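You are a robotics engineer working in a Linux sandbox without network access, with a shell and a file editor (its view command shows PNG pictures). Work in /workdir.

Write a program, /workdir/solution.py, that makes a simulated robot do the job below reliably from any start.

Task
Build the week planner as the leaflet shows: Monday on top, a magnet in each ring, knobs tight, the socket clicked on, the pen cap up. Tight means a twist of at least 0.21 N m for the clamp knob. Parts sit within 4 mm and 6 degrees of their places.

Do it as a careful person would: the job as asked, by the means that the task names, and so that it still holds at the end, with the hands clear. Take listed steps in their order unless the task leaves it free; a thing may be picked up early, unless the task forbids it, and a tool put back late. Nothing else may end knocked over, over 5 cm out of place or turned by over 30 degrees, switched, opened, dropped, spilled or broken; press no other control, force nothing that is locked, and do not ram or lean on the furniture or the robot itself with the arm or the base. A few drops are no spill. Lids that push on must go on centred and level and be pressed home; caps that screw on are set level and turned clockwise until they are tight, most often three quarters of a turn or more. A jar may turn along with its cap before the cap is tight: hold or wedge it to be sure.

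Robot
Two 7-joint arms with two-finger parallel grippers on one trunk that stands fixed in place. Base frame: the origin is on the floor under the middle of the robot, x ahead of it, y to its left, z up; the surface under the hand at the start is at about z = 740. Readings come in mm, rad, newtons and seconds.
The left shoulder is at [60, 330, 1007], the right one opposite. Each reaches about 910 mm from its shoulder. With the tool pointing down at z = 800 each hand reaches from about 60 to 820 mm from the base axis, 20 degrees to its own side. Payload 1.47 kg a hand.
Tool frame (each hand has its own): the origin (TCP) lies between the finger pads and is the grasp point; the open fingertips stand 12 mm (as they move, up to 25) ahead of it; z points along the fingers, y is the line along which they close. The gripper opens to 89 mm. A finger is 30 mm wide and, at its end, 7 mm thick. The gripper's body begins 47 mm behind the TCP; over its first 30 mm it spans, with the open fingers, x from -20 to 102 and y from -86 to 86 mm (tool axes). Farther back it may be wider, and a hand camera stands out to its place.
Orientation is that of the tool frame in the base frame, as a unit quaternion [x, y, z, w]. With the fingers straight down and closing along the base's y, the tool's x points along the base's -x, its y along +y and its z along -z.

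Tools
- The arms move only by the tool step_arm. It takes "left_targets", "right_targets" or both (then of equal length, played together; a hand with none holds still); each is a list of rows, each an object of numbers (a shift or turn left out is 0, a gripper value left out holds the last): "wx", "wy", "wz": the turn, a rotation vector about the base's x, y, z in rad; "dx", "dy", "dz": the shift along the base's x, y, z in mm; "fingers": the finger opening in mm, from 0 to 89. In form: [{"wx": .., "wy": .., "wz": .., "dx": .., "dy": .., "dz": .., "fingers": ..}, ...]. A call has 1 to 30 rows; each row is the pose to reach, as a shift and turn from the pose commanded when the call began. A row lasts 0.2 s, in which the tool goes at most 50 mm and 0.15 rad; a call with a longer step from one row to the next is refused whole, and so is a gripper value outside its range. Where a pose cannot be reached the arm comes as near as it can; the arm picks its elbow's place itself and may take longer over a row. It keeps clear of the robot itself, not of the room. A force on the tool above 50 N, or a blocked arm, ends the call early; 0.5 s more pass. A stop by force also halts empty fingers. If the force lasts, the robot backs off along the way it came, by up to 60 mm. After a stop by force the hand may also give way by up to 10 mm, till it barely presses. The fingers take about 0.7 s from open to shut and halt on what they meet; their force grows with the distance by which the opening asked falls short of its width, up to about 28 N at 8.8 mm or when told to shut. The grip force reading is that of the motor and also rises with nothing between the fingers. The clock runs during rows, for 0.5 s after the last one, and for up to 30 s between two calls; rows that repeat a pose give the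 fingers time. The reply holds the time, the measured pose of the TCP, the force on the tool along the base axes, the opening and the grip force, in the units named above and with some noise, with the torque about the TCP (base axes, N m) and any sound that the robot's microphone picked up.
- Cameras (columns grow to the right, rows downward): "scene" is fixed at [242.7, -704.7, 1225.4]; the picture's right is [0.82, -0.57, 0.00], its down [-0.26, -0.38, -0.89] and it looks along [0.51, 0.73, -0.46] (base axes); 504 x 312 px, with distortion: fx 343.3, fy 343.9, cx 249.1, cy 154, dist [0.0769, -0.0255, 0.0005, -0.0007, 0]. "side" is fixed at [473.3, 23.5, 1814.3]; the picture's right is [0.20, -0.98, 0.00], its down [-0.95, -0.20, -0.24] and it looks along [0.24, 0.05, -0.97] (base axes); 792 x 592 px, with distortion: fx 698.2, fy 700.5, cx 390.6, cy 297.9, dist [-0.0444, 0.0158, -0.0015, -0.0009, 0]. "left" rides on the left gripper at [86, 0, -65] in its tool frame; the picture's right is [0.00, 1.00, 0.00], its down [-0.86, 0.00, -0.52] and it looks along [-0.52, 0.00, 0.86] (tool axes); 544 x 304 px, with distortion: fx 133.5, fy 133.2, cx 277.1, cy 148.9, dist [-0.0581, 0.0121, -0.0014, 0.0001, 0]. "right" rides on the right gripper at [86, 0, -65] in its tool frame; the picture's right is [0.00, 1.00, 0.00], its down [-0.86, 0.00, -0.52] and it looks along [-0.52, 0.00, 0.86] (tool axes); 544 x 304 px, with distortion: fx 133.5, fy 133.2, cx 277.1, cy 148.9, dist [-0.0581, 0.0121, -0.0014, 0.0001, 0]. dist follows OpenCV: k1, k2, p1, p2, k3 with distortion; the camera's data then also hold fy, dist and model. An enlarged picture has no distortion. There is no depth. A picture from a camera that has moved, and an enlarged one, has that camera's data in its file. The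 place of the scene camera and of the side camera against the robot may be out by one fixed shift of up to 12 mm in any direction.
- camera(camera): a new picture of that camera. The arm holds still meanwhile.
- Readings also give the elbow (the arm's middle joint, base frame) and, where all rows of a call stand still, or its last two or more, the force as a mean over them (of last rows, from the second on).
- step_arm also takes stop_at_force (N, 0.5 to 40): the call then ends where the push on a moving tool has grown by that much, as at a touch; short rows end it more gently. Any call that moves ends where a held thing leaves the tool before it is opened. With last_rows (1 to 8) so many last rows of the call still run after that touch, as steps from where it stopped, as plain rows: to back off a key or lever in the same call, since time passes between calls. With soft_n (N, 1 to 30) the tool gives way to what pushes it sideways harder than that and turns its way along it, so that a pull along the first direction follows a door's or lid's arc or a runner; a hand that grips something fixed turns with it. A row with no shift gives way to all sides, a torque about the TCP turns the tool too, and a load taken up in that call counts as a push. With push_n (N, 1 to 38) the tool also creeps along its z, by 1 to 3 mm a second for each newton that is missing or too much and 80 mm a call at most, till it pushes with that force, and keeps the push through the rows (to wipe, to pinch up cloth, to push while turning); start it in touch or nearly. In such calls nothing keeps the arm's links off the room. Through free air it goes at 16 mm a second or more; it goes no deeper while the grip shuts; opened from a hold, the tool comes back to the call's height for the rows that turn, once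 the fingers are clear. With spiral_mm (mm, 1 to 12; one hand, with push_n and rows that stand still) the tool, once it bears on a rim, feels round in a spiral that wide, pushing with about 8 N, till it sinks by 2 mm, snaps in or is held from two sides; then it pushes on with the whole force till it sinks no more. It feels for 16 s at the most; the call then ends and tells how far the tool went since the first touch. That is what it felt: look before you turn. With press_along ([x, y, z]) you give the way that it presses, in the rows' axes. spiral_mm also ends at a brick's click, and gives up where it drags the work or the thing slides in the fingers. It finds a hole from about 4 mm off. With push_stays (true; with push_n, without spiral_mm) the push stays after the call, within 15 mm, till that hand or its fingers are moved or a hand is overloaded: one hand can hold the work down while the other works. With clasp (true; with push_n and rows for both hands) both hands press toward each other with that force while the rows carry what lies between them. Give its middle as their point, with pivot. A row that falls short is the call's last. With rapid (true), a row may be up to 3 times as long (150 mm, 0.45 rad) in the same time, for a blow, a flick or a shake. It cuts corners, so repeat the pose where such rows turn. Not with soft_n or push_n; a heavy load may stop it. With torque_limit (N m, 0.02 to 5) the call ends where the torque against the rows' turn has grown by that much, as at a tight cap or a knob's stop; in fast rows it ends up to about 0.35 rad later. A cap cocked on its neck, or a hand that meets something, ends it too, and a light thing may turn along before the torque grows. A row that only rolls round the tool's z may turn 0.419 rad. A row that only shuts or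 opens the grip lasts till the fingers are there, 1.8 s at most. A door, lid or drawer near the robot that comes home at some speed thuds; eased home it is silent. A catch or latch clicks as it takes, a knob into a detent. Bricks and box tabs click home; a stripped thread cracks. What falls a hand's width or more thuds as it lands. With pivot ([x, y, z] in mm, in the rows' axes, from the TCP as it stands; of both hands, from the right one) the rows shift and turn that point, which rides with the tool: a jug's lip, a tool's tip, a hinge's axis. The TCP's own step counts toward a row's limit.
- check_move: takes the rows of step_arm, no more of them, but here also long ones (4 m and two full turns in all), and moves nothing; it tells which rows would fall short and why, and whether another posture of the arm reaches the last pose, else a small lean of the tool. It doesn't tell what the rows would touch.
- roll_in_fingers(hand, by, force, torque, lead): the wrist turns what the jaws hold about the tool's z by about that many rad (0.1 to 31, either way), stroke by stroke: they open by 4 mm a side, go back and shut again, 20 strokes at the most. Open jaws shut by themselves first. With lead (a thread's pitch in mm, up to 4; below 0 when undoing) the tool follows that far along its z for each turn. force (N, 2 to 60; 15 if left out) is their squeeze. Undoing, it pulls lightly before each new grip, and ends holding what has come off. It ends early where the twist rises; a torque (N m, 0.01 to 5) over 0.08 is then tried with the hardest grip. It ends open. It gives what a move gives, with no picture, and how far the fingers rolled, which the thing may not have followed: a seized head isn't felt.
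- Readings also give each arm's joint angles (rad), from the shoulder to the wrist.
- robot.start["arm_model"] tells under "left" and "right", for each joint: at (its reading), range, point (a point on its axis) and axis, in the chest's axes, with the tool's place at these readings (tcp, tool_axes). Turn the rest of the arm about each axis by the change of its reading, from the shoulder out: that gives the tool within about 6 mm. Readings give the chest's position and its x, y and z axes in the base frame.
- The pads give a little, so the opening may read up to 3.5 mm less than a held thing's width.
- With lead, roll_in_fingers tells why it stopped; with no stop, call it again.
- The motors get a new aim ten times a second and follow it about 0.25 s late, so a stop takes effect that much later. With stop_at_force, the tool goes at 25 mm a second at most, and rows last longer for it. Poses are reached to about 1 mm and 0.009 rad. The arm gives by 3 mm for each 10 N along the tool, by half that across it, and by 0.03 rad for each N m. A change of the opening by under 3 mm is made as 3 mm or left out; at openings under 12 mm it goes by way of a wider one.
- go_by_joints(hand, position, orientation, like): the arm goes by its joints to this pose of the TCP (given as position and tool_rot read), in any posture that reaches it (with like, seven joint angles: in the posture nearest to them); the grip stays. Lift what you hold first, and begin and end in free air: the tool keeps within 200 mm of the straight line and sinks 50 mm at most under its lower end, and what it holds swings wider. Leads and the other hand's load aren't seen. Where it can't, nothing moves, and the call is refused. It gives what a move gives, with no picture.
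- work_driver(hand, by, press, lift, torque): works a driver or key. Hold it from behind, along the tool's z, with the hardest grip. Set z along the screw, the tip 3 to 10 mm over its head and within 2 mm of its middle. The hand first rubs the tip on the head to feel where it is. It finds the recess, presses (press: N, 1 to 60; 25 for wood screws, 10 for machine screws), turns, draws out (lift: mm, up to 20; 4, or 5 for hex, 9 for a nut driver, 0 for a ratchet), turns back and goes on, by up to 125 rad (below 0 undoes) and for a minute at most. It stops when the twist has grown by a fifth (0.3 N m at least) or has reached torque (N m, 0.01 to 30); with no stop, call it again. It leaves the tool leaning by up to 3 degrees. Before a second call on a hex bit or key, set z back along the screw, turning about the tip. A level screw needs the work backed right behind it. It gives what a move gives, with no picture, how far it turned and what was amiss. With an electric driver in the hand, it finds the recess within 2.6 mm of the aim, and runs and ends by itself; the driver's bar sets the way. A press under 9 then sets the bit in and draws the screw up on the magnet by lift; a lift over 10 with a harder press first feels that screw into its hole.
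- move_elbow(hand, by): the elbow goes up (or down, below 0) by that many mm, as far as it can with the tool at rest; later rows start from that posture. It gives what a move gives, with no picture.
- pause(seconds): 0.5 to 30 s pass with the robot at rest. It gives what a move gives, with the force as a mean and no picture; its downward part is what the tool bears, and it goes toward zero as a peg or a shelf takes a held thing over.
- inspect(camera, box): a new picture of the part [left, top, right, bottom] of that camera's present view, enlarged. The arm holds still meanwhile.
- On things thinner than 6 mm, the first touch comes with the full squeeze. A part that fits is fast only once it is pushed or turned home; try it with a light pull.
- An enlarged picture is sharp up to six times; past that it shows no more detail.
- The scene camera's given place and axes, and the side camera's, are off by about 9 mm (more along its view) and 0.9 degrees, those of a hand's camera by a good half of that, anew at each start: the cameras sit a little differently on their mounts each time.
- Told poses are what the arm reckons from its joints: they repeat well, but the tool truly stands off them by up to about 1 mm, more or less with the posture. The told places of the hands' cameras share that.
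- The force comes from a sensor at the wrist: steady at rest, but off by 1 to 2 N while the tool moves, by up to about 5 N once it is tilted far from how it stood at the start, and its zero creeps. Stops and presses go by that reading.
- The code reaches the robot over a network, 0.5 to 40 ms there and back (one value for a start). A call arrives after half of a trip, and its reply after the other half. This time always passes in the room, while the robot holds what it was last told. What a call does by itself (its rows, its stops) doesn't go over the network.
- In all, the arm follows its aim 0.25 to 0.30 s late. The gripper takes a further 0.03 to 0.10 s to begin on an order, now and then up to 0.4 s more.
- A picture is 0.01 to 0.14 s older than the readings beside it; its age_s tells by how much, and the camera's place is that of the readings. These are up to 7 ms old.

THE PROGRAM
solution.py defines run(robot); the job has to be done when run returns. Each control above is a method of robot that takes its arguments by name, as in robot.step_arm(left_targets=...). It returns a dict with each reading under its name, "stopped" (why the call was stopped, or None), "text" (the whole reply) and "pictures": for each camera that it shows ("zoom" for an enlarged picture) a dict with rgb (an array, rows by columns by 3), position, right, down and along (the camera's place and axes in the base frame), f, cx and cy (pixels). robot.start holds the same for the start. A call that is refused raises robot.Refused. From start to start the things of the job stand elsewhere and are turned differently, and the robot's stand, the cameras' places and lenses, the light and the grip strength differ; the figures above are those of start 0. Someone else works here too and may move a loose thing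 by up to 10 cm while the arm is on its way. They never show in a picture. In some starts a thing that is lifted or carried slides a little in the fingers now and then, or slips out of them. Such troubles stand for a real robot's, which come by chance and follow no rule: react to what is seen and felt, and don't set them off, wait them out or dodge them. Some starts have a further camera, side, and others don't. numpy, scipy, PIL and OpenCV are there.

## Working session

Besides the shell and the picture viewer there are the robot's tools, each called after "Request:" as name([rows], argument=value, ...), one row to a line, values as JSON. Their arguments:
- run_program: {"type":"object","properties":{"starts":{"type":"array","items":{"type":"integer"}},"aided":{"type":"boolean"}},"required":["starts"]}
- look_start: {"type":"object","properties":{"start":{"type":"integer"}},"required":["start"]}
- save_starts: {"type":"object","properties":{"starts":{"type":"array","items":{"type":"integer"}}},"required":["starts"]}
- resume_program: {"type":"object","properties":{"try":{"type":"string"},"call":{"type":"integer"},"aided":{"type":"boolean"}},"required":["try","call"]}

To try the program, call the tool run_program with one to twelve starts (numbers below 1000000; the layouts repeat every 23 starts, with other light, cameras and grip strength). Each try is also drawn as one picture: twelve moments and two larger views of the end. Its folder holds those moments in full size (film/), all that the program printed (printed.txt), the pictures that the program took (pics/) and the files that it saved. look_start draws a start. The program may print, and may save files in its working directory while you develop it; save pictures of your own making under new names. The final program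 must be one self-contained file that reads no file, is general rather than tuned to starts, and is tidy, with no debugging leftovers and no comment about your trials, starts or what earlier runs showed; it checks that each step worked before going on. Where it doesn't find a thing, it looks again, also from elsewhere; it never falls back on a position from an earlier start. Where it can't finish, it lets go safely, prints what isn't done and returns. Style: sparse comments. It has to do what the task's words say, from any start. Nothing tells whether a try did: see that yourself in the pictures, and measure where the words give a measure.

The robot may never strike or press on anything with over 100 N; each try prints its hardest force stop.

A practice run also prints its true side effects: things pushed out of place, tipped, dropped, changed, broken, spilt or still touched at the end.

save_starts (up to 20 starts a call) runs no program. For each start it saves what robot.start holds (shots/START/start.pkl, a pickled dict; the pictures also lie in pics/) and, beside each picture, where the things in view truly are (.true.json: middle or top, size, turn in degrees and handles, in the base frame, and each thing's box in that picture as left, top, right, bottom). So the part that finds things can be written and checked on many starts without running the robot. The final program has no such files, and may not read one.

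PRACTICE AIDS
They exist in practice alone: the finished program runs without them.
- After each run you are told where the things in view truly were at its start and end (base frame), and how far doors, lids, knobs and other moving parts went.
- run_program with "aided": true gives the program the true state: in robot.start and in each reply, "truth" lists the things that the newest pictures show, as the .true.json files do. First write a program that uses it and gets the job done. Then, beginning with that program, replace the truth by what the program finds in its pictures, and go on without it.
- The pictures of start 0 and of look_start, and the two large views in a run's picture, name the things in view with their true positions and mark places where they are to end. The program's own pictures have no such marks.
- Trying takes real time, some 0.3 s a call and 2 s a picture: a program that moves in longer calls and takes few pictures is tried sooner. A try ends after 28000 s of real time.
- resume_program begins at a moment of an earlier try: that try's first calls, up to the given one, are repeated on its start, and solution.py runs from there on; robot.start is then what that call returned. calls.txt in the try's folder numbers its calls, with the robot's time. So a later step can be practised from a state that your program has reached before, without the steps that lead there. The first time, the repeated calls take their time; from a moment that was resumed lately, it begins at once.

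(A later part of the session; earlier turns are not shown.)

Request:
run_program(starts=[13,4005,6001,6002,6003,6005,6006,6007,6010,6016,6020,6021], aided=true)

```text
start 13: the program ran to its end; ended at 78 s after 60 calls; force stops 0; side effects: none; picture: runs/079_start13/film.png
truly, at the start (base frame, mm): planner base middle [715.0, 34.0, 760.0], turned -76.0 degrees; grooved post middle [727.0, -156.0, 751.0], turned -95.0 degrees; grooved post middle [692.0, -228.0, 751.0], turned -88.0 degrees; head rail middle [688.0, -289.0, 750.0], turned -2.0 degrees; day strip middle [716.0, 355.0, 759.0], turned -90.0 degrees; pin magnet middle [519.0, 143.0, 751.0], turned -88.0 degrees; day strip middle [544.0, 294.0, 755.0], turned -71.0 degrees; pin magnet middle [587.0, 122.0, 751.0], turned -93.0 degrees; day strip middle [752.0, 355.0, 759.0], turned -90.0 degrees; pin magnet middle [525.0, 41.0, 751.0], turned -88.0 degrees; day strip middle [640.0, 379.0, 759.0], turned -96.0 degrees; pin magnet middle [594.0, -75.0, 751.0], turned -88.0 degrees; day strip middle [680.0, 355.0, 759.0], turned -90.0 degrees; pin magnet middle [516.0, -2.0, 751.0], turned -117.0 degrees; planner pen middle [825.0, 320.0, 751.0], turned -180.0 degrees; mini eraser middle [823.0, -379.0, 753.0], turned 27.0 degrees
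truly, at the end (base frame, mm): planner base middle [715.0, 34.0, 760.0], turned -76.0 degrees; grooved post middle [727.0, -156.0, 751.0], turned -95.0 degrees; grooved post middle [692.0, -228.0, 751.0], turned -88.0 degrees; head rail middle [688.0, -289.0, 750.0], turned -2.0 degrees; day strip middle [716.0, 355.0, 759.0], turned -90.0 degrees; pin magnet middle [519.0, 143.0, 751.0], turned -88.0 degrees; day strip middle [544.0, 294.0, 755.0], turned -71.0 degrees; pin magnet middle [587.0, 122.0, 751.0], turned -93.0 degrees; day strip middle [752.0, 355.0, 759.0], turned -90.0 degrees; pin magnet middle [525.0, 41.0, 751.0], turned -88.0 degrees; day strip middle [640.0, 379.0, 759.0], turned -96.0 degrees; pin magnet middle [594.0, -75.0, 751.0], turned -88.0 degrees; day strip middle [680.0, 355.0, 759.0], turned -90.0 degrees; pin magnet middle [516.0, -2.0, 751.0], turned -117.0 degrees; planner pen middle [824.0, 317.0, 751.0], turned 180.0 degrees; mini eraser middle [823.0, -379.0, 753.0], turned 27.0 degrees

start 4005: the program ran to its end; ended at 974 s after 750 calls; force stops 0; side effects: none; picture: runs/079_start4005/film.png
truly, at the start (base frame, mm): planner base middle [717.0, 73.0, 760.0], turned -92.0 degrees; grooved post middle [635.0, -172.0, 751.0], turned -91.0 degrees; grooved post middle [637.0, -126.0, 751.0], turned -87.0 degrees; head rail middle [643.0, -276.0, 750.0], turned -4.0 degrees; day strip middle [716.0, 363.0, 759.0], turned -90.0 degrees; pin magnet middle [557.0, 162.0, 751.0], turned -54.0 degrees; day strip middle [569.0, 366.0, 755.0], turned -80.0 degrees; pin magnet middle [527.0, 92.0, 751.0], turned -57.0 degrees; day strip middle [785.0, 372.0, 743.0], turned -88.0 degrees; pin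 magnet middle [603.0, -2.0, 751.0], turned -85.0 degrees; day strip middle [635.0, 338.0, 759.0], turned -96.0 degrees; pin magnet middle [575.0, 111.0, 751.0], turned -97.0 degrees; day strip middle [680.0, 369.0, 759.0], turned -90.0 degrees; pin magnet middle [555.0, 38.0, 751.0], turned -87.0 degrees; planner pen middle [825.0, 320.0, 751.0], turned -180.0 degrees; mini eraser middle [882.0, -248.0, 753.0], turned 2.0 degrees
truly, at the end (base frame, mm): planner base middle [619.0, 52.0, 760.0], turned -91.0 degrees; grooved post middle [640.0, 167.0, 856.0], turned -91.0 degrees; grooved post middle [638.0, -63.0, 856.0], turned 89.0 degrees; head rail middle [643.0, -276.0, 750.0], turned -4.0 degrees; day strip middle [639.0, 52.0, 795.0], turned -91.0 degrees; pin magnet middle [663.0, -340.0, 752.0], turned -119.0 degrees; day strip middle [639.0, 53.0, 825.0], turned -91.0 degrees; pin magnet middle [527.0, 92.0, 751.0], turned -57.0 degrees; day strip middle [639.0, 52.0, 855.0], turned -90.0 degrees; pin magnet middle [742.0, -219.0, 752.0], turned -115.0 degrees; day strip middle [635.0, 338.0, 759.0], turned -96.0 degrees; pin magnet middle [524.0, 240.0, 752.0], turned -67.0 degrees; day strip middle [680.0, 369.0, 759.0], turned -90.0 degrees; pin magnet middle [543.0, -219.0, 752.0], turned -88.0 degrees; planner pen middle [825.0, 320.0, 751.0], turned -180.0 degrees; mini eraser middle [882.0, -248.0, 753.0], turned 2.0 degrees

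start 6001: the program ran to its end; ended at 2935 s after 2165 calls; force stops 0; side effects: none; picture: runs/079_start6001/film.png
truly, at the start (base frame, mm): planner base middle [748.0, 59.0, 760.0], turned -62.0 degrees; grooved post middle [760.0, -147.0, 751.0], turned -90.0 degrees; grooved post middle [779.0, -231.0, 751.0], turned -90.0 degrees; head rail middle [685.0, -270.0, 750.0], turned 0.0 degrees; day strip middle [717.0, 360.0, 759.0], turned -90.0 degrees; pin magnet middle [569.0, 153.0, 751.0], turned -118.0 degrees; day strip middle [558.0, 360.0, 755.0], turned -110.0 degrees; pin magnet middle [512.0, 32.0, 751.0], turned -96.0 degrees; day strip middle [776.0, 340.0, 755.0], turned -93.0 degrees; pin magnet middle [565.0, 86.0, 751.0], turned -72.0 degrees; day strip middle [628.0, 355.0, 759.0], turned -90.0 degrees; pin magnet middle [609.0, -132.0, 751.0], turned -73.0 degrees; day strip middle [681.0, 381.0, 759.0], turned -90.0 degrees; pin magnet middle [592.0, -8.0, 751.0], turned -114.0 degrees; planner pen middle [825.0, 320.0, 751.0], turned -180.0 degrees; mini eraser middle [805.0, -338.0, 753.0], turned -7.0 degrees
truly, at the end (base frame, mm): planner base middle [720.0, 34.0, 760.0], turned -92.0 degrees; grooved post middle [736.0, -82.0, 856.0], turned 88.0 degrees; grooved post middle [745.0, 148.0, 856.0], turned -93.0 degrees; head rail middle [740.0, 34.0, 944.0], turned 87.0 degrees; day strip middle [740.0, 32.0, 795.0], turned -92.0 degrees; pin magnet middle [723.0, -37.0, 855.0], turned 88.0 degrees; day strip middle [741.0, 33.0, 825.0], turned -92.0 degrees; pin magnet middle [726.0, 35.0, 885.0], turned 88.0 degrees; day strip middle [741.0, 34.0, 855.0], turned -92.0 degrees; pin magnet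 middle [728.0, 71.0, 827.0], turned -92.0 degrees; day strip middle [740.0, 34.0, 885.0], turned -92.0 degrees; pin magnet middle [724.0, 1.0, 915.0], turned 87.0 degrees; day strip middle [740.0, 34.0, 915.0], turned -92.0 degrees; pin magnet middle [725.0, -1.0, 797.0], turned 88.0 degrees; planner pen middle [680.0, -77.0, 835.0], turned -64.0 degrees; mini eraser middle [692.0, 95.0, 761.0], turned 88.0 degrees
The week planner is built.

start 6002: the program ran to its end; ended at 2182 s after 1648 calls; force stops 0; side effects: none; picture: runs/079_start6002/film.png
truly, at the start (base frame, mm): planner base middle [706.0, 70.0, 760.0], turned -102.0 degrees; grooved post middle [679.0, -136.0, 751.0], turned -105.0 degrees; grooved post middle [692.0, -221.0, 751.0], turned -96.0 degrees; head rail middle [691.0, -274.0, 750.0], turned 0.0 degrees; day strip middle [716.0, 355.0, 759.0], turned -90.0 degrees; pin magnet middle [551.0, 146.0, 751.0], turned -102.0 degrees; day strip middle [535.0, 348.0, 755.0], turned -102.0 degrees; pin magnet middle [515.0, 76.0, 751.0], turned -105.0 degrees; day strip middle [783.0, 361.0, 755.0], turned -82.0 degrees; pin magnet middle [578.0, 81.0, 751.0], turned -101.0 degrees; day strip middle [608.0, 356.0, 759.0], turned -90.0 degrees; pin magnet middle [573.0, -13.0, 751.0], turned -98.0 degrees; day strip middle [662.0, 356.0, 759.0], turned -87.0 degrees; pin magnet middle [530.0, -80.0, 751.0], turned -106.0 degrees; planner pen middle [825.0, 320.0, 751.0], turned -180.0 degrees; mini eraser middle [845.0, -336.0, 753.0], turned -7.0 degrees
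truly, at the end (base frame, mm): planner base middle [717.0, 65.0, 760.0], turned -91.0 degrees; grooved post middle [734.0, -50.0, 856.0], turned 89.0 degrees; grooved post middle [739.0, 180.0, 856.0], turned -92.0 degrees; head rail middle [737.0, 65.0, 944.0], turned 89.0 degrees; day strip middle [737.0, 64.0, 795.0], turned -91.0 degrees; pin magnet middle [723.0, 103.0, 825.0], turned -91.0 degrees; day strip middle [737.0, 65.0, 825.0], turned -91.0 degrees; pin magnet middle [721.0, 29.0, 915.0], turned -91.0 degrees; day strip middle [737.0, 65.0, 855.0], turned -91.0 degrees; pin magnet middle [722.0, 66.0, 883.0], turned -91.0 degrees; day strip middle [737.0, 65.0, 885.0], turned -91.0 degrees; pin magnet middle [721.0, -4.0, 855.0], turned 89.0 degrees; day strip middle [736.0, 64.0, 915.0], turned -91.0 degrees; pin magnet middle [721.0, 31.0, 794.0], turned 89.0 degrees; planner pen middle [680.0, -45.0, 835.0], turned -62.0 degrees; mini eraser middle [688.0, 126.0, 761.0], turned 89.0 degrees
The week planner is built.

start 6003: the program ran to its end; ended at 1957 s after 1350 calls; force stops 0; side effects: none; picture: runs/079_start6003/film.png
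truly, at the start (base frame, mm): planner base middle [698.0, 77.0, 760.0], turned -81.0 degrees; grooved post middle [729.0, -130.0, 751.0], turned -76.0 degrees; grooved post middle [659.0, -221.0, 751.0], turned -94.0 degrees; head rail middle [656.0, -276.0, 750.0], turned -3.0 degrees; day strip middle [716.0, 355.0, 759.0], turned -90.0 degrees; pin magnet middle [548.0, 205.0, 751.0], turned -91.0 degrees; day strip middle [537.0, 368.0, 755.0], turned -92.0 degrees; pin magnet middle [584.0, 122.0, 751.0], turned -78.0 degrees; day strip middle [758.0, 366.0, 759.0], turned -84.0 degrees; pin magnet middle [530.0, 45.0, 751.0], turned -82.0 degrees; day strip middle [609.0, 347.0, 759.0], turned -74.0 degrees; pin magnet middle [587.0, 61.0, 751.0], turned -53.0 degrees; day strip middle [665.0, 370.0, 759.0], turned -90.0 degrees; pin magnet middle [557.0, -29.0, 751.0], turned -122.0 degrees; planner pen middle [825.0, 320.0, 751.0], turned -180.0 degrees; mini eraser middle [911.0, -341.0, 753.0], turned -33.0 degrees
truly, at the end (base frame, mm): planner base middle [721.0, 31.0, 760.0], turned -89.0 degrees; grooved post middle [743.0, -84.0, 856.0], turned 91.0 degrees; grooved post middle [739.0, 147.0, 856.0], turned -90.0 degrees; head rail middle [741.0, 31.0, 944.0], turned 91.0 degrees; day strip middle [741.0, 31.0, 795.0], turned -89.0 degrees; pin magnet middle [726.0, 68.0, 826.0], turned -89.0 degrees; day strip middle [741.0, 30.0, 825.0], turned -89.0 degrees; pin magnet middle [727.0, -4.0, 796.0], turned 91.0 degrees; day strip middle [741.0, 32.0, 855.0], turned -89.0 degrees; pin magnet middle [726.0, 33.0, 886.0], turned -89.0 degrees; day strip middle [741.0, 32.0, 885.0], turned -89.0 degrees; pin magnet middle [728.0, -40.0, 856.0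], turned 91.0 degrees; day strip middle [741.0, 32.0, 915.0], turned -89.0 degrees; pin magnet middle [727.0, -5.0, 916.0], turned 91.0 degrees; planner pen middle [688.0, -82.0, 835.0], turned -60.0 degrees; mini eraser middle [689.0, 90.0, 761.0], turned 91.0 degrees
The week planner is built.

start 6005: the program ran to its end; ended at 2371 s after 1716 calls; force stops 0; side effects: none; picture: runs/079_start6005/film.png
truly, at the start (base frame, mm): planner base middle [751.0, 15.0, 760.0], turned -97.0 degrees; grooved post middle [712.0, -163.0, 751.0], turned -94.0 degrees; grooved post middle [682.0, -213.0, 751.0], turned -92.0 degrees; head rail middle [696.0, -277.0, 750.0], turned 0.0 degrees; day strip middle [717.0, 368.0, 759.0], turned -90.0 degrees; pin magnet middle [630.0, 192.0, 751.0], turned -118.0 degrees; day strip middle [551.0, 309.0, 755.0], turned -90.0 degrees; pin magnet middle [526.0, 140.0, 751.0], turned -86.0 degrees; day strip middle [775.0, 346.0, 755.0], turned -91.0 degrees; pin magnet middle [570.0, 105.0, 751.0], turned -118.0 degrees; day strip middle [644.0, 355.0, 759.0], turned -90.0 degrees; pin magnet middle [619.0, -29.0, 751.0], turned -99.0 degrees; day strip middle [667.0, 373.0, 759.0], turned -90.0 degrees; pin magnet middle [648.0, 44.0, 751.0], turned -84.0 degrees; planner pen middle [825.0, 320.0, 751.0], turned -180.0 degrees; mini eraser middle [788.0, -344.0, 753.0], turned -16.0 degrees
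truly, at the end (base frame, mm): planner base middle [719.0, 19.0, 760.0], turned -92.0 degrees; grooved post middle [734.0, -97.0, 856.0], turned 87.0 degrees; grooved post middle [744.0, 133.0, 856.0], turned -93.0 degrees; head rail middle [739.0, 18.0, 944.0], turned 87.0 degrees; day strip middle [739.0, 19.0, 795.0], turned -92.0 degrees; pin magnet middle [723.0, -17.0, 915.0], turned 88.0 degrees; day strip middle [740.0, 18.0, 825.0], turned -92.0 degrees; pin magnet middle [725.0, 20.0, 884.0], turned -92.0 degrees; day strip middle [739.0, 18.0, 855.0], turned -92.0 degrees; pin magnet middle [727.0, 56.0, 826.0], turned 96.0 degrees; day strip middle [739.0, 19.0, 885.0], turned -92.0 degrees; pin magnet middle [723.0, -16.0, 797.0], turned 88.0 degrees; day strip middle [739.0, 19.0, 915.0], turned -92.0 degrees; pin magnet middle [722.0, -53.0, 857.0], turned 88.0 degrees; planner pen middle [679.0, -92.0, 835.0], turned -62.0 degrees; mini eraser middle [691.0, 80.0, 761.0], turned -92.0 degrees
The week planner is built.

start 6006: the program ran to its end; ended at 2234 s after 1592 calls; force stops 0; side effects: none; picture: runs/079_start6006/film.png
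truly, at the start (base frame, mm): planner base middle [717.0, 73.0, 760.0], turned -92.0 degrees; grooved post middle [635.0, -172.0, 751.0], turned -91.0 degrees; grooved post middle [637.0, -126.0, 751.0], turned -87.0 degrees; head rail middle [643.0, -276.0, 750.0], turned -4.0 degrees; day strip middle [716.0, 363.0, 759.0], turned -90.0 degrees; pin magnet middle [557.0, 162.0, 751.0], turned -54.0 degrees; day strip middle [569.0, 366.0, 755.0], turned -80.0 degrees; pin magnet middle [527.0, 92.0, 751.0], turned -57.0 degrees; day strip middle [785.0, 372.0, 743.0], turned -88.0 degrees; pin magnet middle [603.0, -2.0, 751.0], turned -85.0 degrees; day strip middle [635.0, 338.0, 759.0], turned -96.0 degrees; pin magnet middle [575.0, 111.0, 751.0], turned -97.0 degrees; day strip middle [680.0, 369.0, 759.0], turned -90.0 degrees; pin magnet middle [555.0, 38.0, 751.0], turned -87.0 degrees; planner pen middle [825.0, 320.0, 751.0], turned -180.0 degrees; mini eraser middle [882.0, -248.0, 753.0], turned 2.0 degrees
truly, at the end (base frame, mm): planner base middle [712.0, 48.0, 760.0], turned -93.0 degrees; grooved post middle [727.0, -68.0, 856.0], turned 87.0 degrees; grooved post middle [738.0, 162.0, 856.0], turned -93.0 degrees; head rail middle [732.0, 46.0, 944.0], turned 87.0 degrees; day strip middle [732.0, 48.0, 795.0], turned -93.0 degrees; pin magnet middle [716.0, 14.0, 796.0], turned -93.0 degrees; day strip middle [732.0, 47.0, 825.0], turned -93.0 degrees; pin magnet middle [716.0, 14.0, 915.0], turned -93.0 degrees; day strip middle [732.0, 48.0, 855.0], turned -93.0 degrees; pin magnet middle [714.0, -21.0, 855.0], turned -92.0 degrees; day strip middle [732.0, 48.0, 885.0], turned -93.0 degrees; pin magnet middle [720.0, 84.0, 826.0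], turned -93.0 degrees; day strip middle [732.0, 47.0, 915.0], turned -93.0 degrees; pin magnet middle [718.0, 50.0, 885.0], turned -93.0 degrees; planner pen middle [672.0, -63.0, 835.0], turned -64.0 degrees; mini eraser middle [685.0, 109.0, 761.0], turned 87.0 degrees
The week planner is built.

start 6007: the program ran to its end; ended at 362 s after 315 calls; force stops 14, the hardest at 75 N; side effects: planner post is still touched; picture: runs/079_start6007/film.png
truly, at the start (base frame, mm): planner base middle [733.0, 80.0, 760.0], turned -95.0 degrees; grooved post middle [625.0, -131.0, 751.0], turned -104.0 degrees; grooved post middle [671.0, -219.0, 751.0], turned -84.0 degrees; head rail middle [726.0, -279.0, 750.0], turned -2.0 degrees; day strip middle [716.0, 355.0, 759.0], turned -90.0 degrees; pin magnet middle [525.0, 154.0, 751.0], turned -60.0 degrees; day strip middle [538.0, 365.0, 755.0], turned -98.0 degrees; pin magnet middle [603.0, 189.0, 751.0], turned -99.0 degrees; day strip middle [771.0, 364.0, 755.0], turned -88.0 degrees; pin magnet middle [600.0, 6.0, 751.0], turned -52.0 degrees; day strip middle [629.0, 351.0, 759.0], turned -88.0 degrees; pin magnet middle [516.0, -43.0, 751.0], turned -99.0 degrees; day strip middle [680.0, 355.0, 759.0], turned -90.0 degrees; pin magnet middle [599.0, -50.0, 751.0], turned -113.0 degrees; planner pen middle [825.0, 320.0, 751.0], turned -180.0 degrees; mini eraser middle [897.0, -353.0, 753.0], turned -17.0 degrees
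truly, at the end (base frame, mm): planner base middle [575.0, 152.0, 784.0], turned -100.0 degrees; grooved post middle [590.0, 75.0, 921.0], turned 80.0 degrees; grooved post middle [671.0, -219.0, 751.0], turned -84.0 degrees; head rail middle [726.0, -279.0, 750.0], turned -2.0 degrees; day strip middle [716.0, 355.0, 759.0], turned -90.0 degrees; pin magnet middle [501.0, 153.0, 752.0], turned -64.0 degrees; day strip middle [536.0, 384.0, 755.0], turned -101.0 degrees; pin magnet middle [523.0, -221.0, 752.0], turned -159.0 degrees; day strip middle [771.0, 364.0, 755.0], turned -88.0 degrees; pin magnet middle [543.0, -280.0, 752.0], turned -67.0 degrees; day strip middle [623.0, 413.0, 759.0], turned -88.0 degrees; pin magnet middle [516.0, -43.0, 751.0], turned -99.0 degrees; day strip middle [680.0, 355.0, 759.0], turned -90.0 degrees; pin magnet middle [523.0, -160.0, 752.0], turned -142.0 degrees; planner pen middle [825.0, 320.0, 751.0], turned -180.0 degrees; mini eraser middle [897.0, -353.0, 753.0], turned -17.0 degrees
Stopped, as the left arm was stopped on its way. Not done: the right post, the left post, the Friday strip, the Thursday strip, the Wednesday strip, the Tuesday strip, the Monday strip, the head rail, the right knob, the left knob, finding the rings, pushing the planner back, the Monday magnet, the Tuesday magnet, the Wednesday magnet, the Thursday magnet, the Friday magnet, checking the magnets, the eraser, the socket, checking the magnets again, the pen, a last look at the magnets.

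start 6010: the program ran to its end; ended at 2685 s after 2110 calls; force stops 0; side effects: none; picture: runs/079_start6010/film.png
truly, at the start (base frame, mm): planner base middle [699.0, 53.0, 760.0], turned -115.0 degrees; grooved post middle [714.0, -154.0, 751.0], turned -82.0 degrees; grooved post middle [696.0, -228.0, 751.0], turned -89.0 degrees; head rail middle [666.0, -284.0, 750.0], turned 4.0 degrees; day strip middle [729.0, 360.0, 759.0], turned -90.0 degrees; pin magnet middle [559.0, 146.0, 751.0], turned -70.0 degrees; day strip middle [553.0, 373.0, 755.0], turned -90.0 degrees; pin magnet middle [531.0, 94.0, 751.0], turned -107.0 degrees; day strip middle [787.0, 340.0, 743.0], turned -91.0 degrees; pin magnet middle [531.0, 46.0, 751.0], turned -88.0 degrees; day strip middle [573.0, 353.0, 743.0], turned -90.0 degrees; pin magnet middle [555.0, -9.0, 751.0], turned -87.0 degrees; day strip middle [671.0, 333.0, 759.0], turned -105.0 degrees; pin magnet middle [535.0, -97.0, 751.0], turned -76.0 degrees; planner pen middle [825.0, 320.0, 751.0], turned -180.0 degrees; mini eraser middle [879.0, -278.0, 753.0], turned -8.0 degrees
truly, at the end (base frame, mm): planner base middle [724.0, 19.0, 760.0], turned -92.0 degrees; grooved post middle [740.0, -96.0, 856.0], turned 88.0 degrees; grooved post middle [749.0, 133.0, 856.0], turned -93.0 degrees; head rail middle [744.0, 18.0, 944.0], turned 88.0 degrees; day strip middle [744.0, 19.0, 795.0], turned -92.0 degrees; pin magnet middle [731.0, 56.0, 826.0], turned -92.0 degrees; day strip middle [745.0, 17.0, 825.0], turned -92.0 degrees; pin magnet middle [730.0, 21.0, 885.0], turned -94.0 degrees; day strip middle [744.0, 19.0, 855.0], turned -92.0 degrees; pin magnet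 middle [728.0, -16.0, 915.0], turned -92.0 degrees; day strip middle [744.0, 19.0, 885.0], turned -92.0 degrees; pin magnet middle [728.0, -15.0, 796.0], turned 88.0 degrees; day strip middle [744.0, 19.0, 915.0], turned -92.0 degrees; pin magnet middle [727.0, -51.0, 857.0], turned -92.0 degrees; planner pen middle [685.0, -92.0, 835.0], turned -64.0 degrees; mini eraser middle [696.0, 80.0, 761.0], turned 87.0 degrees
The week planner is built.

start 6016: the program ran to its end; ended at 1870 s after 1310 calls; force stops 0; side effects: none; picture: runs/079_start6016/film.png
truly, at the start (base frame, mm): planner base middle [715.0, 34.0, 760.0], turned -76.0 degrees; grooved post middle [727.0, -156.0, 751.0], turned -95.0 degrees; grooved post middle [692.0, -228.0, 751.0], turned -88.0 degrees; head rail middle [688.0, -289.0, 750.0], turned -2.0 degrees; day strip middle [716.0, 355.0, 759.0], turned -90.0 degrees; pin magnet middle [519.0, 143.0, 751.0], turned -88.0 degrees; day strip middle [544.0, 294.0, 755.0], turned -71.0 degrees; pin magnet middle [587.0, 122.0, 751.0], turned -93.0 degrees; day strip middle [752.0, 355.0, 759.0], turned -90.0 degrees; pin magnet middle [525.0, 41.0, 751.0], turned -88.0 degrees; day strip middle [640.0, 379.0, 759.0], turned -96.0 degrees; pin magnet middle [594.0, -75.0, 751.0], turned -88.0 degrees; day strip middle [680.0, 355.0, 759.0], turned -90.0 degrees; pin magnet middle [516.0, -2.0, 751.0], turned -117.0 degrees; planner pen middle [825.0, 320.0, 751.0], turned -180.0 degrees; mini eraser middle [823.0, -379.0, 753.0], turned 27.0 degrees
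truly, at the end (base frame, mm): planner base middle [720.0, 26.0, 760.0], turned -93.0 degrees; grooved post middle [735.0, -89.0, 856.0], turned 88.0 degrees; grooved post middle [745.0, 140.0, 856.0], turned -93.0 degrees; head rail middle [740.0, 25.0, 944.0], turned 87.0 degrees; day strip middle [740.0, 25.0, 795.0], turned -93.0 degrees; pin magnet middle [724.0, -8.0, 796.0], turned 87.0 degrees; day strip middle [740.0, 26.0, 825.0], turned -93.0 degrees; pin magnet middle [727.0, 64.0, 827.0], turned -92.0 degrees; day strip middle [740.0, 26.0, 855.0], turned -93.0 degrees; pin magnet middle [723.0, -8.0, 915.0], turned -93.0 degrees; day strip middle [740.0, 26.0, 885.0], turned -93.0 degrees; pin magnet middle [722.0, -44.0, 856.0], turned -92.0 degrees; day strip middle [740.0, 26.0, 915.0], turned -93.0 degrees; pin magnet middle [725.0, 27.0, 886.0], turned -92.0 degrees; planner pen middle [679.0, -85.0, 835.0], turned -63.0 degrees; mini eraser middle [692.0, 87.0, 761.0], turned 88.0 degrees
The week planner is built.

start 6020: the program ran to its end; ended at 2016 s after 1421 calls; force stops 0; side effects: none; picture: runs/079_start6020/film.png
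truly, at the start (base frame, mm): planner base middle [749.0, 69.0, 760.0], turned -94.0 degrees; grooved post middle [712.0, -163.0, 751.0], turned -91.0 degrees; grooved post middle [662.0, -217.0, 751.0], turned -87.0 degrees; head rail middle [754.0, -284.0, 750.0], turned 0.0 degrees; day strip middle [716.0, 355.0, 759.0], turned -90.0 degrees; pin magnet middle [606.0, 119.0, 751.0], turned -66.0 degrees; day strip middle [540.0, 353.0, 755.0], turned -79.0 degrees; pin magnet middle [649.0, 157.0, 751.0], turned -74.0 degrees; day strip middle [771.0, 370.0, 755.0], turned -91.0 degrees; pin magnet middle [609.0, -27.0, 751.0], turned -95.0 degrees; day strip middle [623.0, 330.0, 759.0], turned -93.0 degrees; pin magnet middle [577.0, 31.0, 751.0], turned -61.0 degrees; day strip middle [658.0, 340.0, 759.0], turned -90.0 degrees; pin magnet middle [582.0, -76.0, 751.0], turned -63.0 degrees; planner pen middle [825.0, 320.0, 751.0], turned -180.0 degrees; mini eraser middle [812.0, -345.0, 753.0], turned -30.0 degrees
truly, at the end (base frame, mm): planner base middle [724.0, 20.0, 760.0], turned -94.0 degrees; grooved post middle [736.0, -96.0, 856.0], turned 86.0 degrees; grooved post middle [752.0, 134.0, 856.0], turned -95.0 degrees; head rail middle [744.0, 20.0, 944.0], turned 86.0 degrees; day strip middle [744.0, 20.0, 795.0], turned -94.0 degrees; pin magnet middle [732.0, 57.0, 825.0], turned -93.0 degrees; day strip middle [744.0, 20.0, 825.0], turned -94.0 degrees; pin magnet middle [727.0, -15.0, 797.0], turned 86.0 degrees; day strip middle [744.0, 19.0, 855.0], turned -94.0 degrees; pin magnet middle [725.0, -51.0, 857.0], turned 87.0 degrees; day strip middle [744.0, 19.0, 885.0], turned -94.0 degrees; pin magnet middle [727.0, -15.0, 915.0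], turned -94.0 degrees; day strip middle [744.0, 19.0, 915.0], turned -94.0 degrees; pin magnet middle [729.0, 21.0, 886.0], turned -102.0 degrees; planner pen middle [681.0, -89.0, 835.0], turned -62.0 degrees; mini eraser middle [699.0, 81.0, 761.0], turned -94.0 degrees
The week planner is built.

start 6021: the program ran to its end; ended at 2151 s after 1620 calls; force stops 0; side effects: none; picture: runs/079_start6021/film.png
truly, at the start (base frame, mm): planner base middle [692.0, 52.0, 760.0], turned -85.0 degrees; grooved post middle [634.0, -132.0, 751.0], turned -95.0 degrees; grooved post middle [772.0, -213.0, 751.0], turned -91.0 degrees; head rail middle [733.0, -279.0, 750.0], turned 7.0 degrees; day strip middle [717.0, 334.0, 759.0], turned -90.0 degrees; pin magnet middle [547.0, 174.0, 751.0], turned -120.0 degrees; day strip middle [522.0, 356.0, 755.0], turned -90.0 degrees; pin magnet middle [512.0, 122.0, 751.0], turned -74.0 degrees; day strip middle [785.0, 399.0, 755.0], turned -89.0 degrees; pin magnet middle [517.0, -20.0, 751.0], turned -85.0 degrees; day strip middle [598.0, 359.0, 759.0], turned -68.0 degrees; pin magnet middle [542.0, 35.0, 751.0], turned -76.0 degrees; day strip middle [680.0, 355.0, 759.0], turned -90.0 degrees; pin magnet middle [560.0, -58.0, 751.0], turned -76.0 degrees; planner pen middle [825.0, 320.0, 751.0], turned -180.0 degrees; mini eraser middle [834.0, -353.0, 753.0], turned 29.0 degrees
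truly, at the end (base frame, mm): planner base middle [723.0, 43.0, 760.0], turned -93.0 degrees; grooved post middle [737.0, -73.0, 856.0], turned 86.0 degrees; grooved post middle [749.0, 157.0, 856.0], turned -94.0 degrees; head rail middle [743.0, 41.0, 944.0], turned 87.0 degrees; day strip middle [743.0, 41.0, 795.0], turned -93.0 degrees; pin magnet middle [726.0, 8.0, 797.0], turned 87.0 degrees; day strip middle [743.0, 42.0, 825.0], turned -93.0 degrees; pin magnet middle [728.0, 44.0, 885.0], turned 87.0 degrees; day strip middle [743.0, 41.0, 855.0], turned -93.0 degrees; pin magnet middle [726.0, 8.0, 914.0], turned -93.0 degrees; day strip middle [743.0, 42.0, 885.0], turned -93.0 degrees; pin magnet middle [725.0, -29.0, 856.0], turned -93.0 degrees; day strip middle [743.0, 43.0, 915.0], turned -93.0 degrees; pin magnet middle [731.0, 80.0, 827.0], turned -93.0 degrees; planner pen middle [682.0, -67.0, 835.0], turned -65.0 degrees; mini eraser middle [696.0, 104.0, 761.0], turned 87.0 degrees
The week planner is built.
```

```bash
cd /workdir; tail -n +3 runs/079_start13/dev.txt | cut -c1-150; grep -E "TOWED|TROUBLE|BACK" runs/079_start4005/dev.txt | cut -c1-150; sed -n '/STEP 2/,$p' runs/079_start6007/dev.txt | cut -c1-230 | head -70
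```

```text
[32] TAKE pen left c6.3 h[23.  0. 67.] o36 [817 318 773] z[ 0.26 -0.   -0.97] x[-0. -1.  0.] -> [817 318 773] z[ 0.26 -0.   -0.97] x[-0. -1.  0.]
[41]   see pen [14] q 0.45 s 0.45 n 199 mm 0.00 d [2.74 3.17 0.85] [0.03 0.   0.18]
[44]   grip 4 22.0 [816.8 321.  772.5] [-6.9  0.3  1.5]
[45]   grip 36 35.3 [816.9 321.1 772.5] [ 0.  -0.2 -0.1]
[48]   grip 4 16.1 [820.2 321.2 774.9] [0.5 0.  0.2]
[49]   see pen [15] q 0.40 s 0.40 n 202 mm 0.01 d [-0.13 -0.    0.2 ] [0.13 0.01 0.18]
[51]   see pen [16] q 0.45 s 0.45 n 202 mm 0.01 d [-0.08 -0.16  0.15] [ 0.05  0.01 -0.07]
[51]   see pen [16] q 0.46 s 0.46 n 202 mm 0.01 d [-0.33 -1.22  1.26] [-0.36 -0.   -0.19]
[51]   held 16.1 true[-0.7 -1.2 -1.2] y-179 t90
[55]   see pen [17] q 0.48 s 0.48 n 168 mm 0.01 d [-0.06 -0.04  0.07] [ 0.07  0.01 -0.02]
[55]   see pen [17] q 0.49 s 0.49 n 167 mm 0.01 d [-0.14 -0.37  0.43] [-0.03  0.01 -0.06]
[58]   grip 36 35.7 [819.2 318.  774.9] [ 0.3 -0.3  0.1]
[60]   see pen [18] q 0.37 s 0.37 n 200 mm 0.00 d [2.99 0.94 0.68] [ 0.01 -0.   -0.19]
[97] TROUBLE the fingers do not close on the magnet
[465] TOWED [638.78  50.32 740.5   -0.24   0.03 -84.4 ] goal [696.  52. 740.   0.   0. -90.] true[ 0.2  0.6 -0.5] y-84 t0
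[485] TOWED [655.67  55.64 740.21  -0.13   0.09 -91.63] goal [696.  52. 740.   0.   0. -90.] true[ 0.3 -0.6 -0.2] y-92 t0
[501] TOWED [677.83  50.91 740.29  -0.15   0.05 -84.37] goal [696.  52. 740.   0.   0. -90.] true[-0.9  0.1 -0.3] y-84 t0
[518] TOWED [692.45  54.18 740.23  -0.12   0.05 -91.05] goal [696.  52. 740.   0.   0. -90.] true[-0.5 -0.2 -0.2] y-91 t0
[518] NOW BACK
[582] TROUBLE the base is not where it was
[645] TOWED [671.64  56.66 740.27  -0.14   0.02 -84.43] goal [616.  52. 740.   0.   0. -90.] true[ 0.3 -0.7 -0.3] y-84 t0
[662] TOWED [655.54  51.49 740.23  -0.15   0.13 -91.17] goal [616.  52. 740.   0.   0. -90.] true[-0.6  0.5 -0.2] y-91 t0
[679] TOWED [633.29  55.4  740.32  -0.16   0.03 -84.06] goal [616.  52. 740.   0.   0. -90.] true[-0.3 -0.4 -0.3] y-84 t0
[695] TOWED [619.02  51.68 740.21  -0.15   0.16 -90.53] goal [616.  52. 740.   0.   0. -90.] true[-0.1  0.3 -0.2] y-91 t0
[112] STEP 2 the right post t 138 real 174
[112] handover post right c5.2 h[  0. -17.  85.] o42 [ 601 -125  768] z[ 0.  0. -1.] x[-1.   0.2 -0. ] -> [580 -20 930] z[-0.05  0.99  0.1 ] x[-0.4 -0.1  0.9] + left c6.0 h[  0.  17. 135.] o42 [600  20 890] z[ 0.05 -0.99 -0.1 ] x[
[112] TAKE post right c5.2 h[  0. -17.  85.] o42 [ 601 -125  768] z[ 0.  0. -1.] x[-1.   0.2 -0. ] -> [580 -20 930] z[-0.05  0.99  0.1 ] x[-0.4 -0.1  0.9]
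[119]   see post [34] q 0.91 s 0.91 n 175 mm 0.14 d [-0.36 -0.53  0.18] [-0.01 -0.04  0.03]
[123]   see post [35] q 0.95 s 0.95 n 118 mm 0.00 d [ 0.21 -0.24  0.19] [-0.02 -0.05 -0.09]
[125]   see post [36] q 0.91 s 0.91 n 123 mm 0.30 d [-0.02 -0.06  0.05] [-0.02 -0.04 -0.  ]
[125]   see post [36] q 0.91 s 0.91 n 126 mm 0.30 d [-0.03 -0.06  0.3 ] [-0.04 -0.13 -0.01]
[125]   held 22.0 true[0.2 0.4 0.6] y-104 t90
[131]   see post [37] q 0.80 s 0.80 n 117 mm 0.30 d [-0.16 -0.07  0.26] [-0.01  0.13  0.01]
[131]   see post [37] q 0.80 s 0.80 n 117 mm 0.30 d [-0.17 -0.56  0.26] [-0.07  0.13 -0.02]
[131] TAKE post left c6.0 h[  0.  17. 135.] o42 [600  20 890] z[ 0.05 -0.99 -0.1 ] x[ 0.4  0.1 -0.9] -> [618 -55 881] z[ 1. -0. -0.] x[ 0. -0.  1.]
[138]   see post [38] q 0.64 s 0.64 n 213 mm 0.30 d [-0.18 -0.74 -0.67] [0.03 0.11 0.13]
[142]   see post [39] q 0.62 s 0.62 n 181 mm 0.30 d [ 0.33 -0.18  0.25] [-0.27  0.41 -0.07]
[149]   see post [40] q 0.64 s 0.64 n 180 mm 0.30 d [-0.   -0.06  0.06] [-0.16  0.   -0.05]
[149]   see post [40] q 0.65 s 0.65 n 180 mm 0.30 d [-0.    0.6   0.22] [-0.69  0.04 -0.3 ]
[149]   held 22.0 true[0.2 0.6 1.1] y180 t153
[157]   see post [41] q 0.59 s 0.59 n 170 mm 0.30 d [-0.5   0.21 -1.41] [ 0.27 -0.07 -0.04]
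[157]   see post [41] q 0.63 s 0.63 n 172 mm 0.30 d [ 1.51  0.42 -1.36] [ 0.43 -1.5   0.02]
[161]   site 42 q 0.74 n 113 d [0.84 0.25 1.08] [ 0.14 -0.04 -0.05] eye [ 593. -289.  936.]
[161]   see post [42] q 0.68 s 0.68 n 231 mm 0.30 d [ 1.13  0.09 -3.6 ] [-0.02 -2.48  0.02]
[161]   lined True true[0.6 0.1 1.8] y90 t2 base true[ 0.5  0.7 -0.1] y-90 t0
[174]   lower end [ 0.5 -0.7 31.7 -0.3 -0.   0.1] F [ 0.3  0.2  4.5  0.  -0.1  0. ] steps 12 maxlat 1.0 maxT 0.13 Fz 32:2 32:5 32:3 32:5
[176]   site 43 q 0.76 n 112 d [-0.05  0.36  0.97] [ 0.16  0.02 -0.28] eye [ 593. -289.  936.]
[176]   see post [43] q 0.39 s 0.39 n 233 mm 0.30 d [ 0.52  0.02 -0.69] [-0.01 -0.28  0.02]
[176]   see post [43] q 0.39 s 0.39 n 234 mm 0.30 d [-3.41  0.03 -3.39] [0.02 7.62 0.02]
[176]   see post [43] q 0.39 s 0.39 n 233 mm 0.30 d [ 4.79 -0.    1.43] [-0.06 -8.2   0.02]
[176]   see post [43] q 0.16 s 0.16 n 215 mm 0.30 d [-7.01  0.   -4.38] [-0.01  3.49 -0.  ]
[176]   see post [43] q 0.18 s 0.18 n 227 mm 0.30 d [-2.47  0.04 -1.78] [0.02 2.84 0.02]
[176]   see post [43] q 0.18 s 0.18 n 223 mm 0.30 d [-2.23  0.03 -1.48] [-0.02 -2.19  0.01]
[176]   see post [43] q 0.18 s 0.18 n 222 mm 0.30 d [-3.66  0.04  1.31] [ 0.   -0.63 -0.01]
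[176]   lined True true[ -0.7   0.1 -31.1] y90 t0 base true[-0.5  0.7 -0.1] y-90 t0
[192]   lower end [ 1.6  0.2 31.3 -0.2 -0.2  0.1] F [ 0.2 -0.1  4.1 -0.  -0.   0. ] steps 15 maxlat 2.7 maxT 0.25 Fz 39:1 38:3 37:1 35:1 33:1 32:1 31:2 31:4 31:3 31:4
[194]   site 44 q 0.75 n 112 d [-1.1   0.31  0.88] [ 0.14  0.06 -0.47] eye [ 593. -289.  936.]
[194]   see post [44] q 0.38 s 0.38 n 234 mm 0.30 d [ 1.11  0.01 -0.02] [-0.   -0.26  0.06]
[194]   see post [44] q 0.38 s 0.38 n 234 mm 0.30 d [-2.9   0.04 -2.75] [0.05 7.66 0.09]
[194]   see post [44] q 0.38 s 0.38 n 234 mm 0.30 d [ 5.48 -0.02  2.15] [-0.05 -8.2   0.04]
[194]   see post [44] q 0.15 s 0.15 n 220 mm 0.30 d [-4.6   0.03 -4.49] [-0.    2.29  0.  ]
[194]   see post [44] q 0.18 s 0.18 n 230 mm 0.30 d [-1.09  0.03 -1.98] [0.01 2.29 0.01]
[194]   see post [44] q 0.18 s 0.18 n 225 mm 0.30 d [-1.14  0.02 -1.07] [-0.   -2.42 -0.  ]
[194]   see post [44] q 0.21 s 0.21 n 221 mm 0.30 d [-8.25  0.04  3.1 ] [ 0.02  4.31 -0.01]
[194]   lined True true[ -1.6   0.  -30.4] y90 t0 base true[-0.5  0.7 -0.1] y-91 t0
[211]   lower end [-1.   0.5 31.3 -0.3  0.4 -0.2] F [ 0.   0.   4.9  0.1  0.1 -0.1] steps 16 maxlat 1.2 maxT 0.15 Fz 35:1 32:2 31:2 31:4 31:3 31:4 31:2 31:2 31:5
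[213]   site 45 q 0.74 n 112 d [-2.54  1.19  1.25] [ 0.17  0.15 -0.33] eye [ 593. -289.  936.]
[213]   see post [45] q 0.39 s 0.39 n 232 mm 0.30 d [ 1.    0.03 -0.18] [-0.01 -0.39  0.08]
[213]   see post [45] q 0.40 s 0.40 n 232 mm 0.30 d [-3.05  0.05 -3.03] [0.04 7.51 0.09]
[213]   see post [45] q 0.24 s 0.24 n 232 mm 0.30 d [ 6.68 -0.03  1.57] [ 0.   -1.71 -0.02]
[213]   see post [45] q 0.19 s 0.19 n 216 mm 0.30 d [-8.92  0.01 -2.  ] [-0.   -0.55 -0.03]
[213]   see post [45] q 0.18 s 0.18 n 227 mm 0.30 d [-0.38 -0.   -0.47] [ 0.01  1.92 -0.01]
[213]   see post [45] q 0.19 s 0.19 n 224 mm 0.30 d [-0.92  0.01 -1.27] [-0.01 -2.71 -0.02]
[213]   see post [45] q 0.22 s 0.22 n 219 mm 0.30 d [-8.72  0.06  1.81] [ 0.01  4.04 -0.01]
[213]   lined True true[ -1.9   0.  -30.3] y90 t0 base true[-1.5  1.7 -0.1] y-91 t0
[226]   lower end [ 0.8 -1.5 32.8 -0.2  0.1  0. ] F [ 0.5  0.2  2.4 -0.1 -0.3 -0.1] steps 12 maxlat 1.7 maxT 0.34 Fz 38:1 36:3 35:2 35:3 35:2 33:2 33:3 33:4 33:2
[228]   site 46 q 0.75 n 112 d [-0.39  0.91  1.14] [ 0.17  0.03 -0.25] eye [ 593. -289.  936.]
[228]   see post [46] q 0.40 s 0.40 n 233 mm 0.30 d [-1.76  0.04 -0.06] [0.   0.73 0.02]
[228]   see post [46] q 0.40 s 0.40 n 233 mm 0.30 d [-5.82  0.07 -3.05] [0.06 8.63 0.02]
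[228]   see post [46] q 0.40 s 0.40 n 233 mm 0.30 d [2.68 0.   2.37] [-0.06 -7.18  0.02]
[228]   see post [46] q 0.14 s 0.14 n 219 mm 0.30 d [-9.63  0.08 -3.69] [ 0.02  2.9  -0.  ]
[228]   see post [46] q 0.20 s 0.20 n 230 mm 0.30 d [ 6.24 -0.03 -0.64] [-0.02 -3.65  0.01]
[228]   see post [46] q 0.18 s 0.18 n 219 mm 0.30 d [-8.7   0.06 -3.04] [-0.02 -1.13  0.  ]
[228]   see post [46] q 0.18 s 0.18 n 230 mm 0.30 d [-0.15  0.    1.42] [-0.02 -2.73 -0.02]
[228]   lined True true[ -0.7  -0.3 -30.4] y90 t1 base true[-0.5  0.7 -0.1] y-90 t0
[241]   lower end [ 0.9 -0.1 30.9 -0.3 -0.3  0.2] F [ 0.1  0.7  4.5  0.   0.  -0. ] steps 12 maxlat 1.1 maxT 0.15 Fz 31:1 31:4 31:6 31:4
[243]   site 47 q 0.73 n 112 d [-2.97  1.    1.13] [ 0.16  0.17 -0.44] eye [ 594. -289.  936.]
[243]   see post [47] q 0.40 s 0.40 n 233 mm 0.30 d [2.21 0.03 0.03] [-0.02 -0.87  0.08]
[243]   see post [47] q 0.40 s 0.40 n 233 mm 0.30 d [-1.86  0.06 -2.74] [0.05 7.05 0.08]
[243]   see post [47] q 0.24 s 0.24 n 234 mm 0.30 d [ 8.28 -0.06  1.63] [-0.01 -2.25 -0.01]
[243]   see post [47] q 0.22 s 0.22 n 221 mm 0.30 d [-7.75  0.11 -1.18] [ 0.02 -0.12 -0.01]
[243]   see post [47] q 0.18 s 0.18 n 229 mm 0.30 d [-0.73  0.   -0.49] [0.03 3.21 0.01]
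[243]   see post [47] q 0.17 s 0.17 n 224 mm 0.30 d [ 2.25  0.03 -3.96] [-0.03 -2.75 -0.01]
[243]   see post [47] q 0.23 s 0.23 n 221 mm 0.30 d [-8.26  0.07  1.77] [0.03 4.44 0.01]
```

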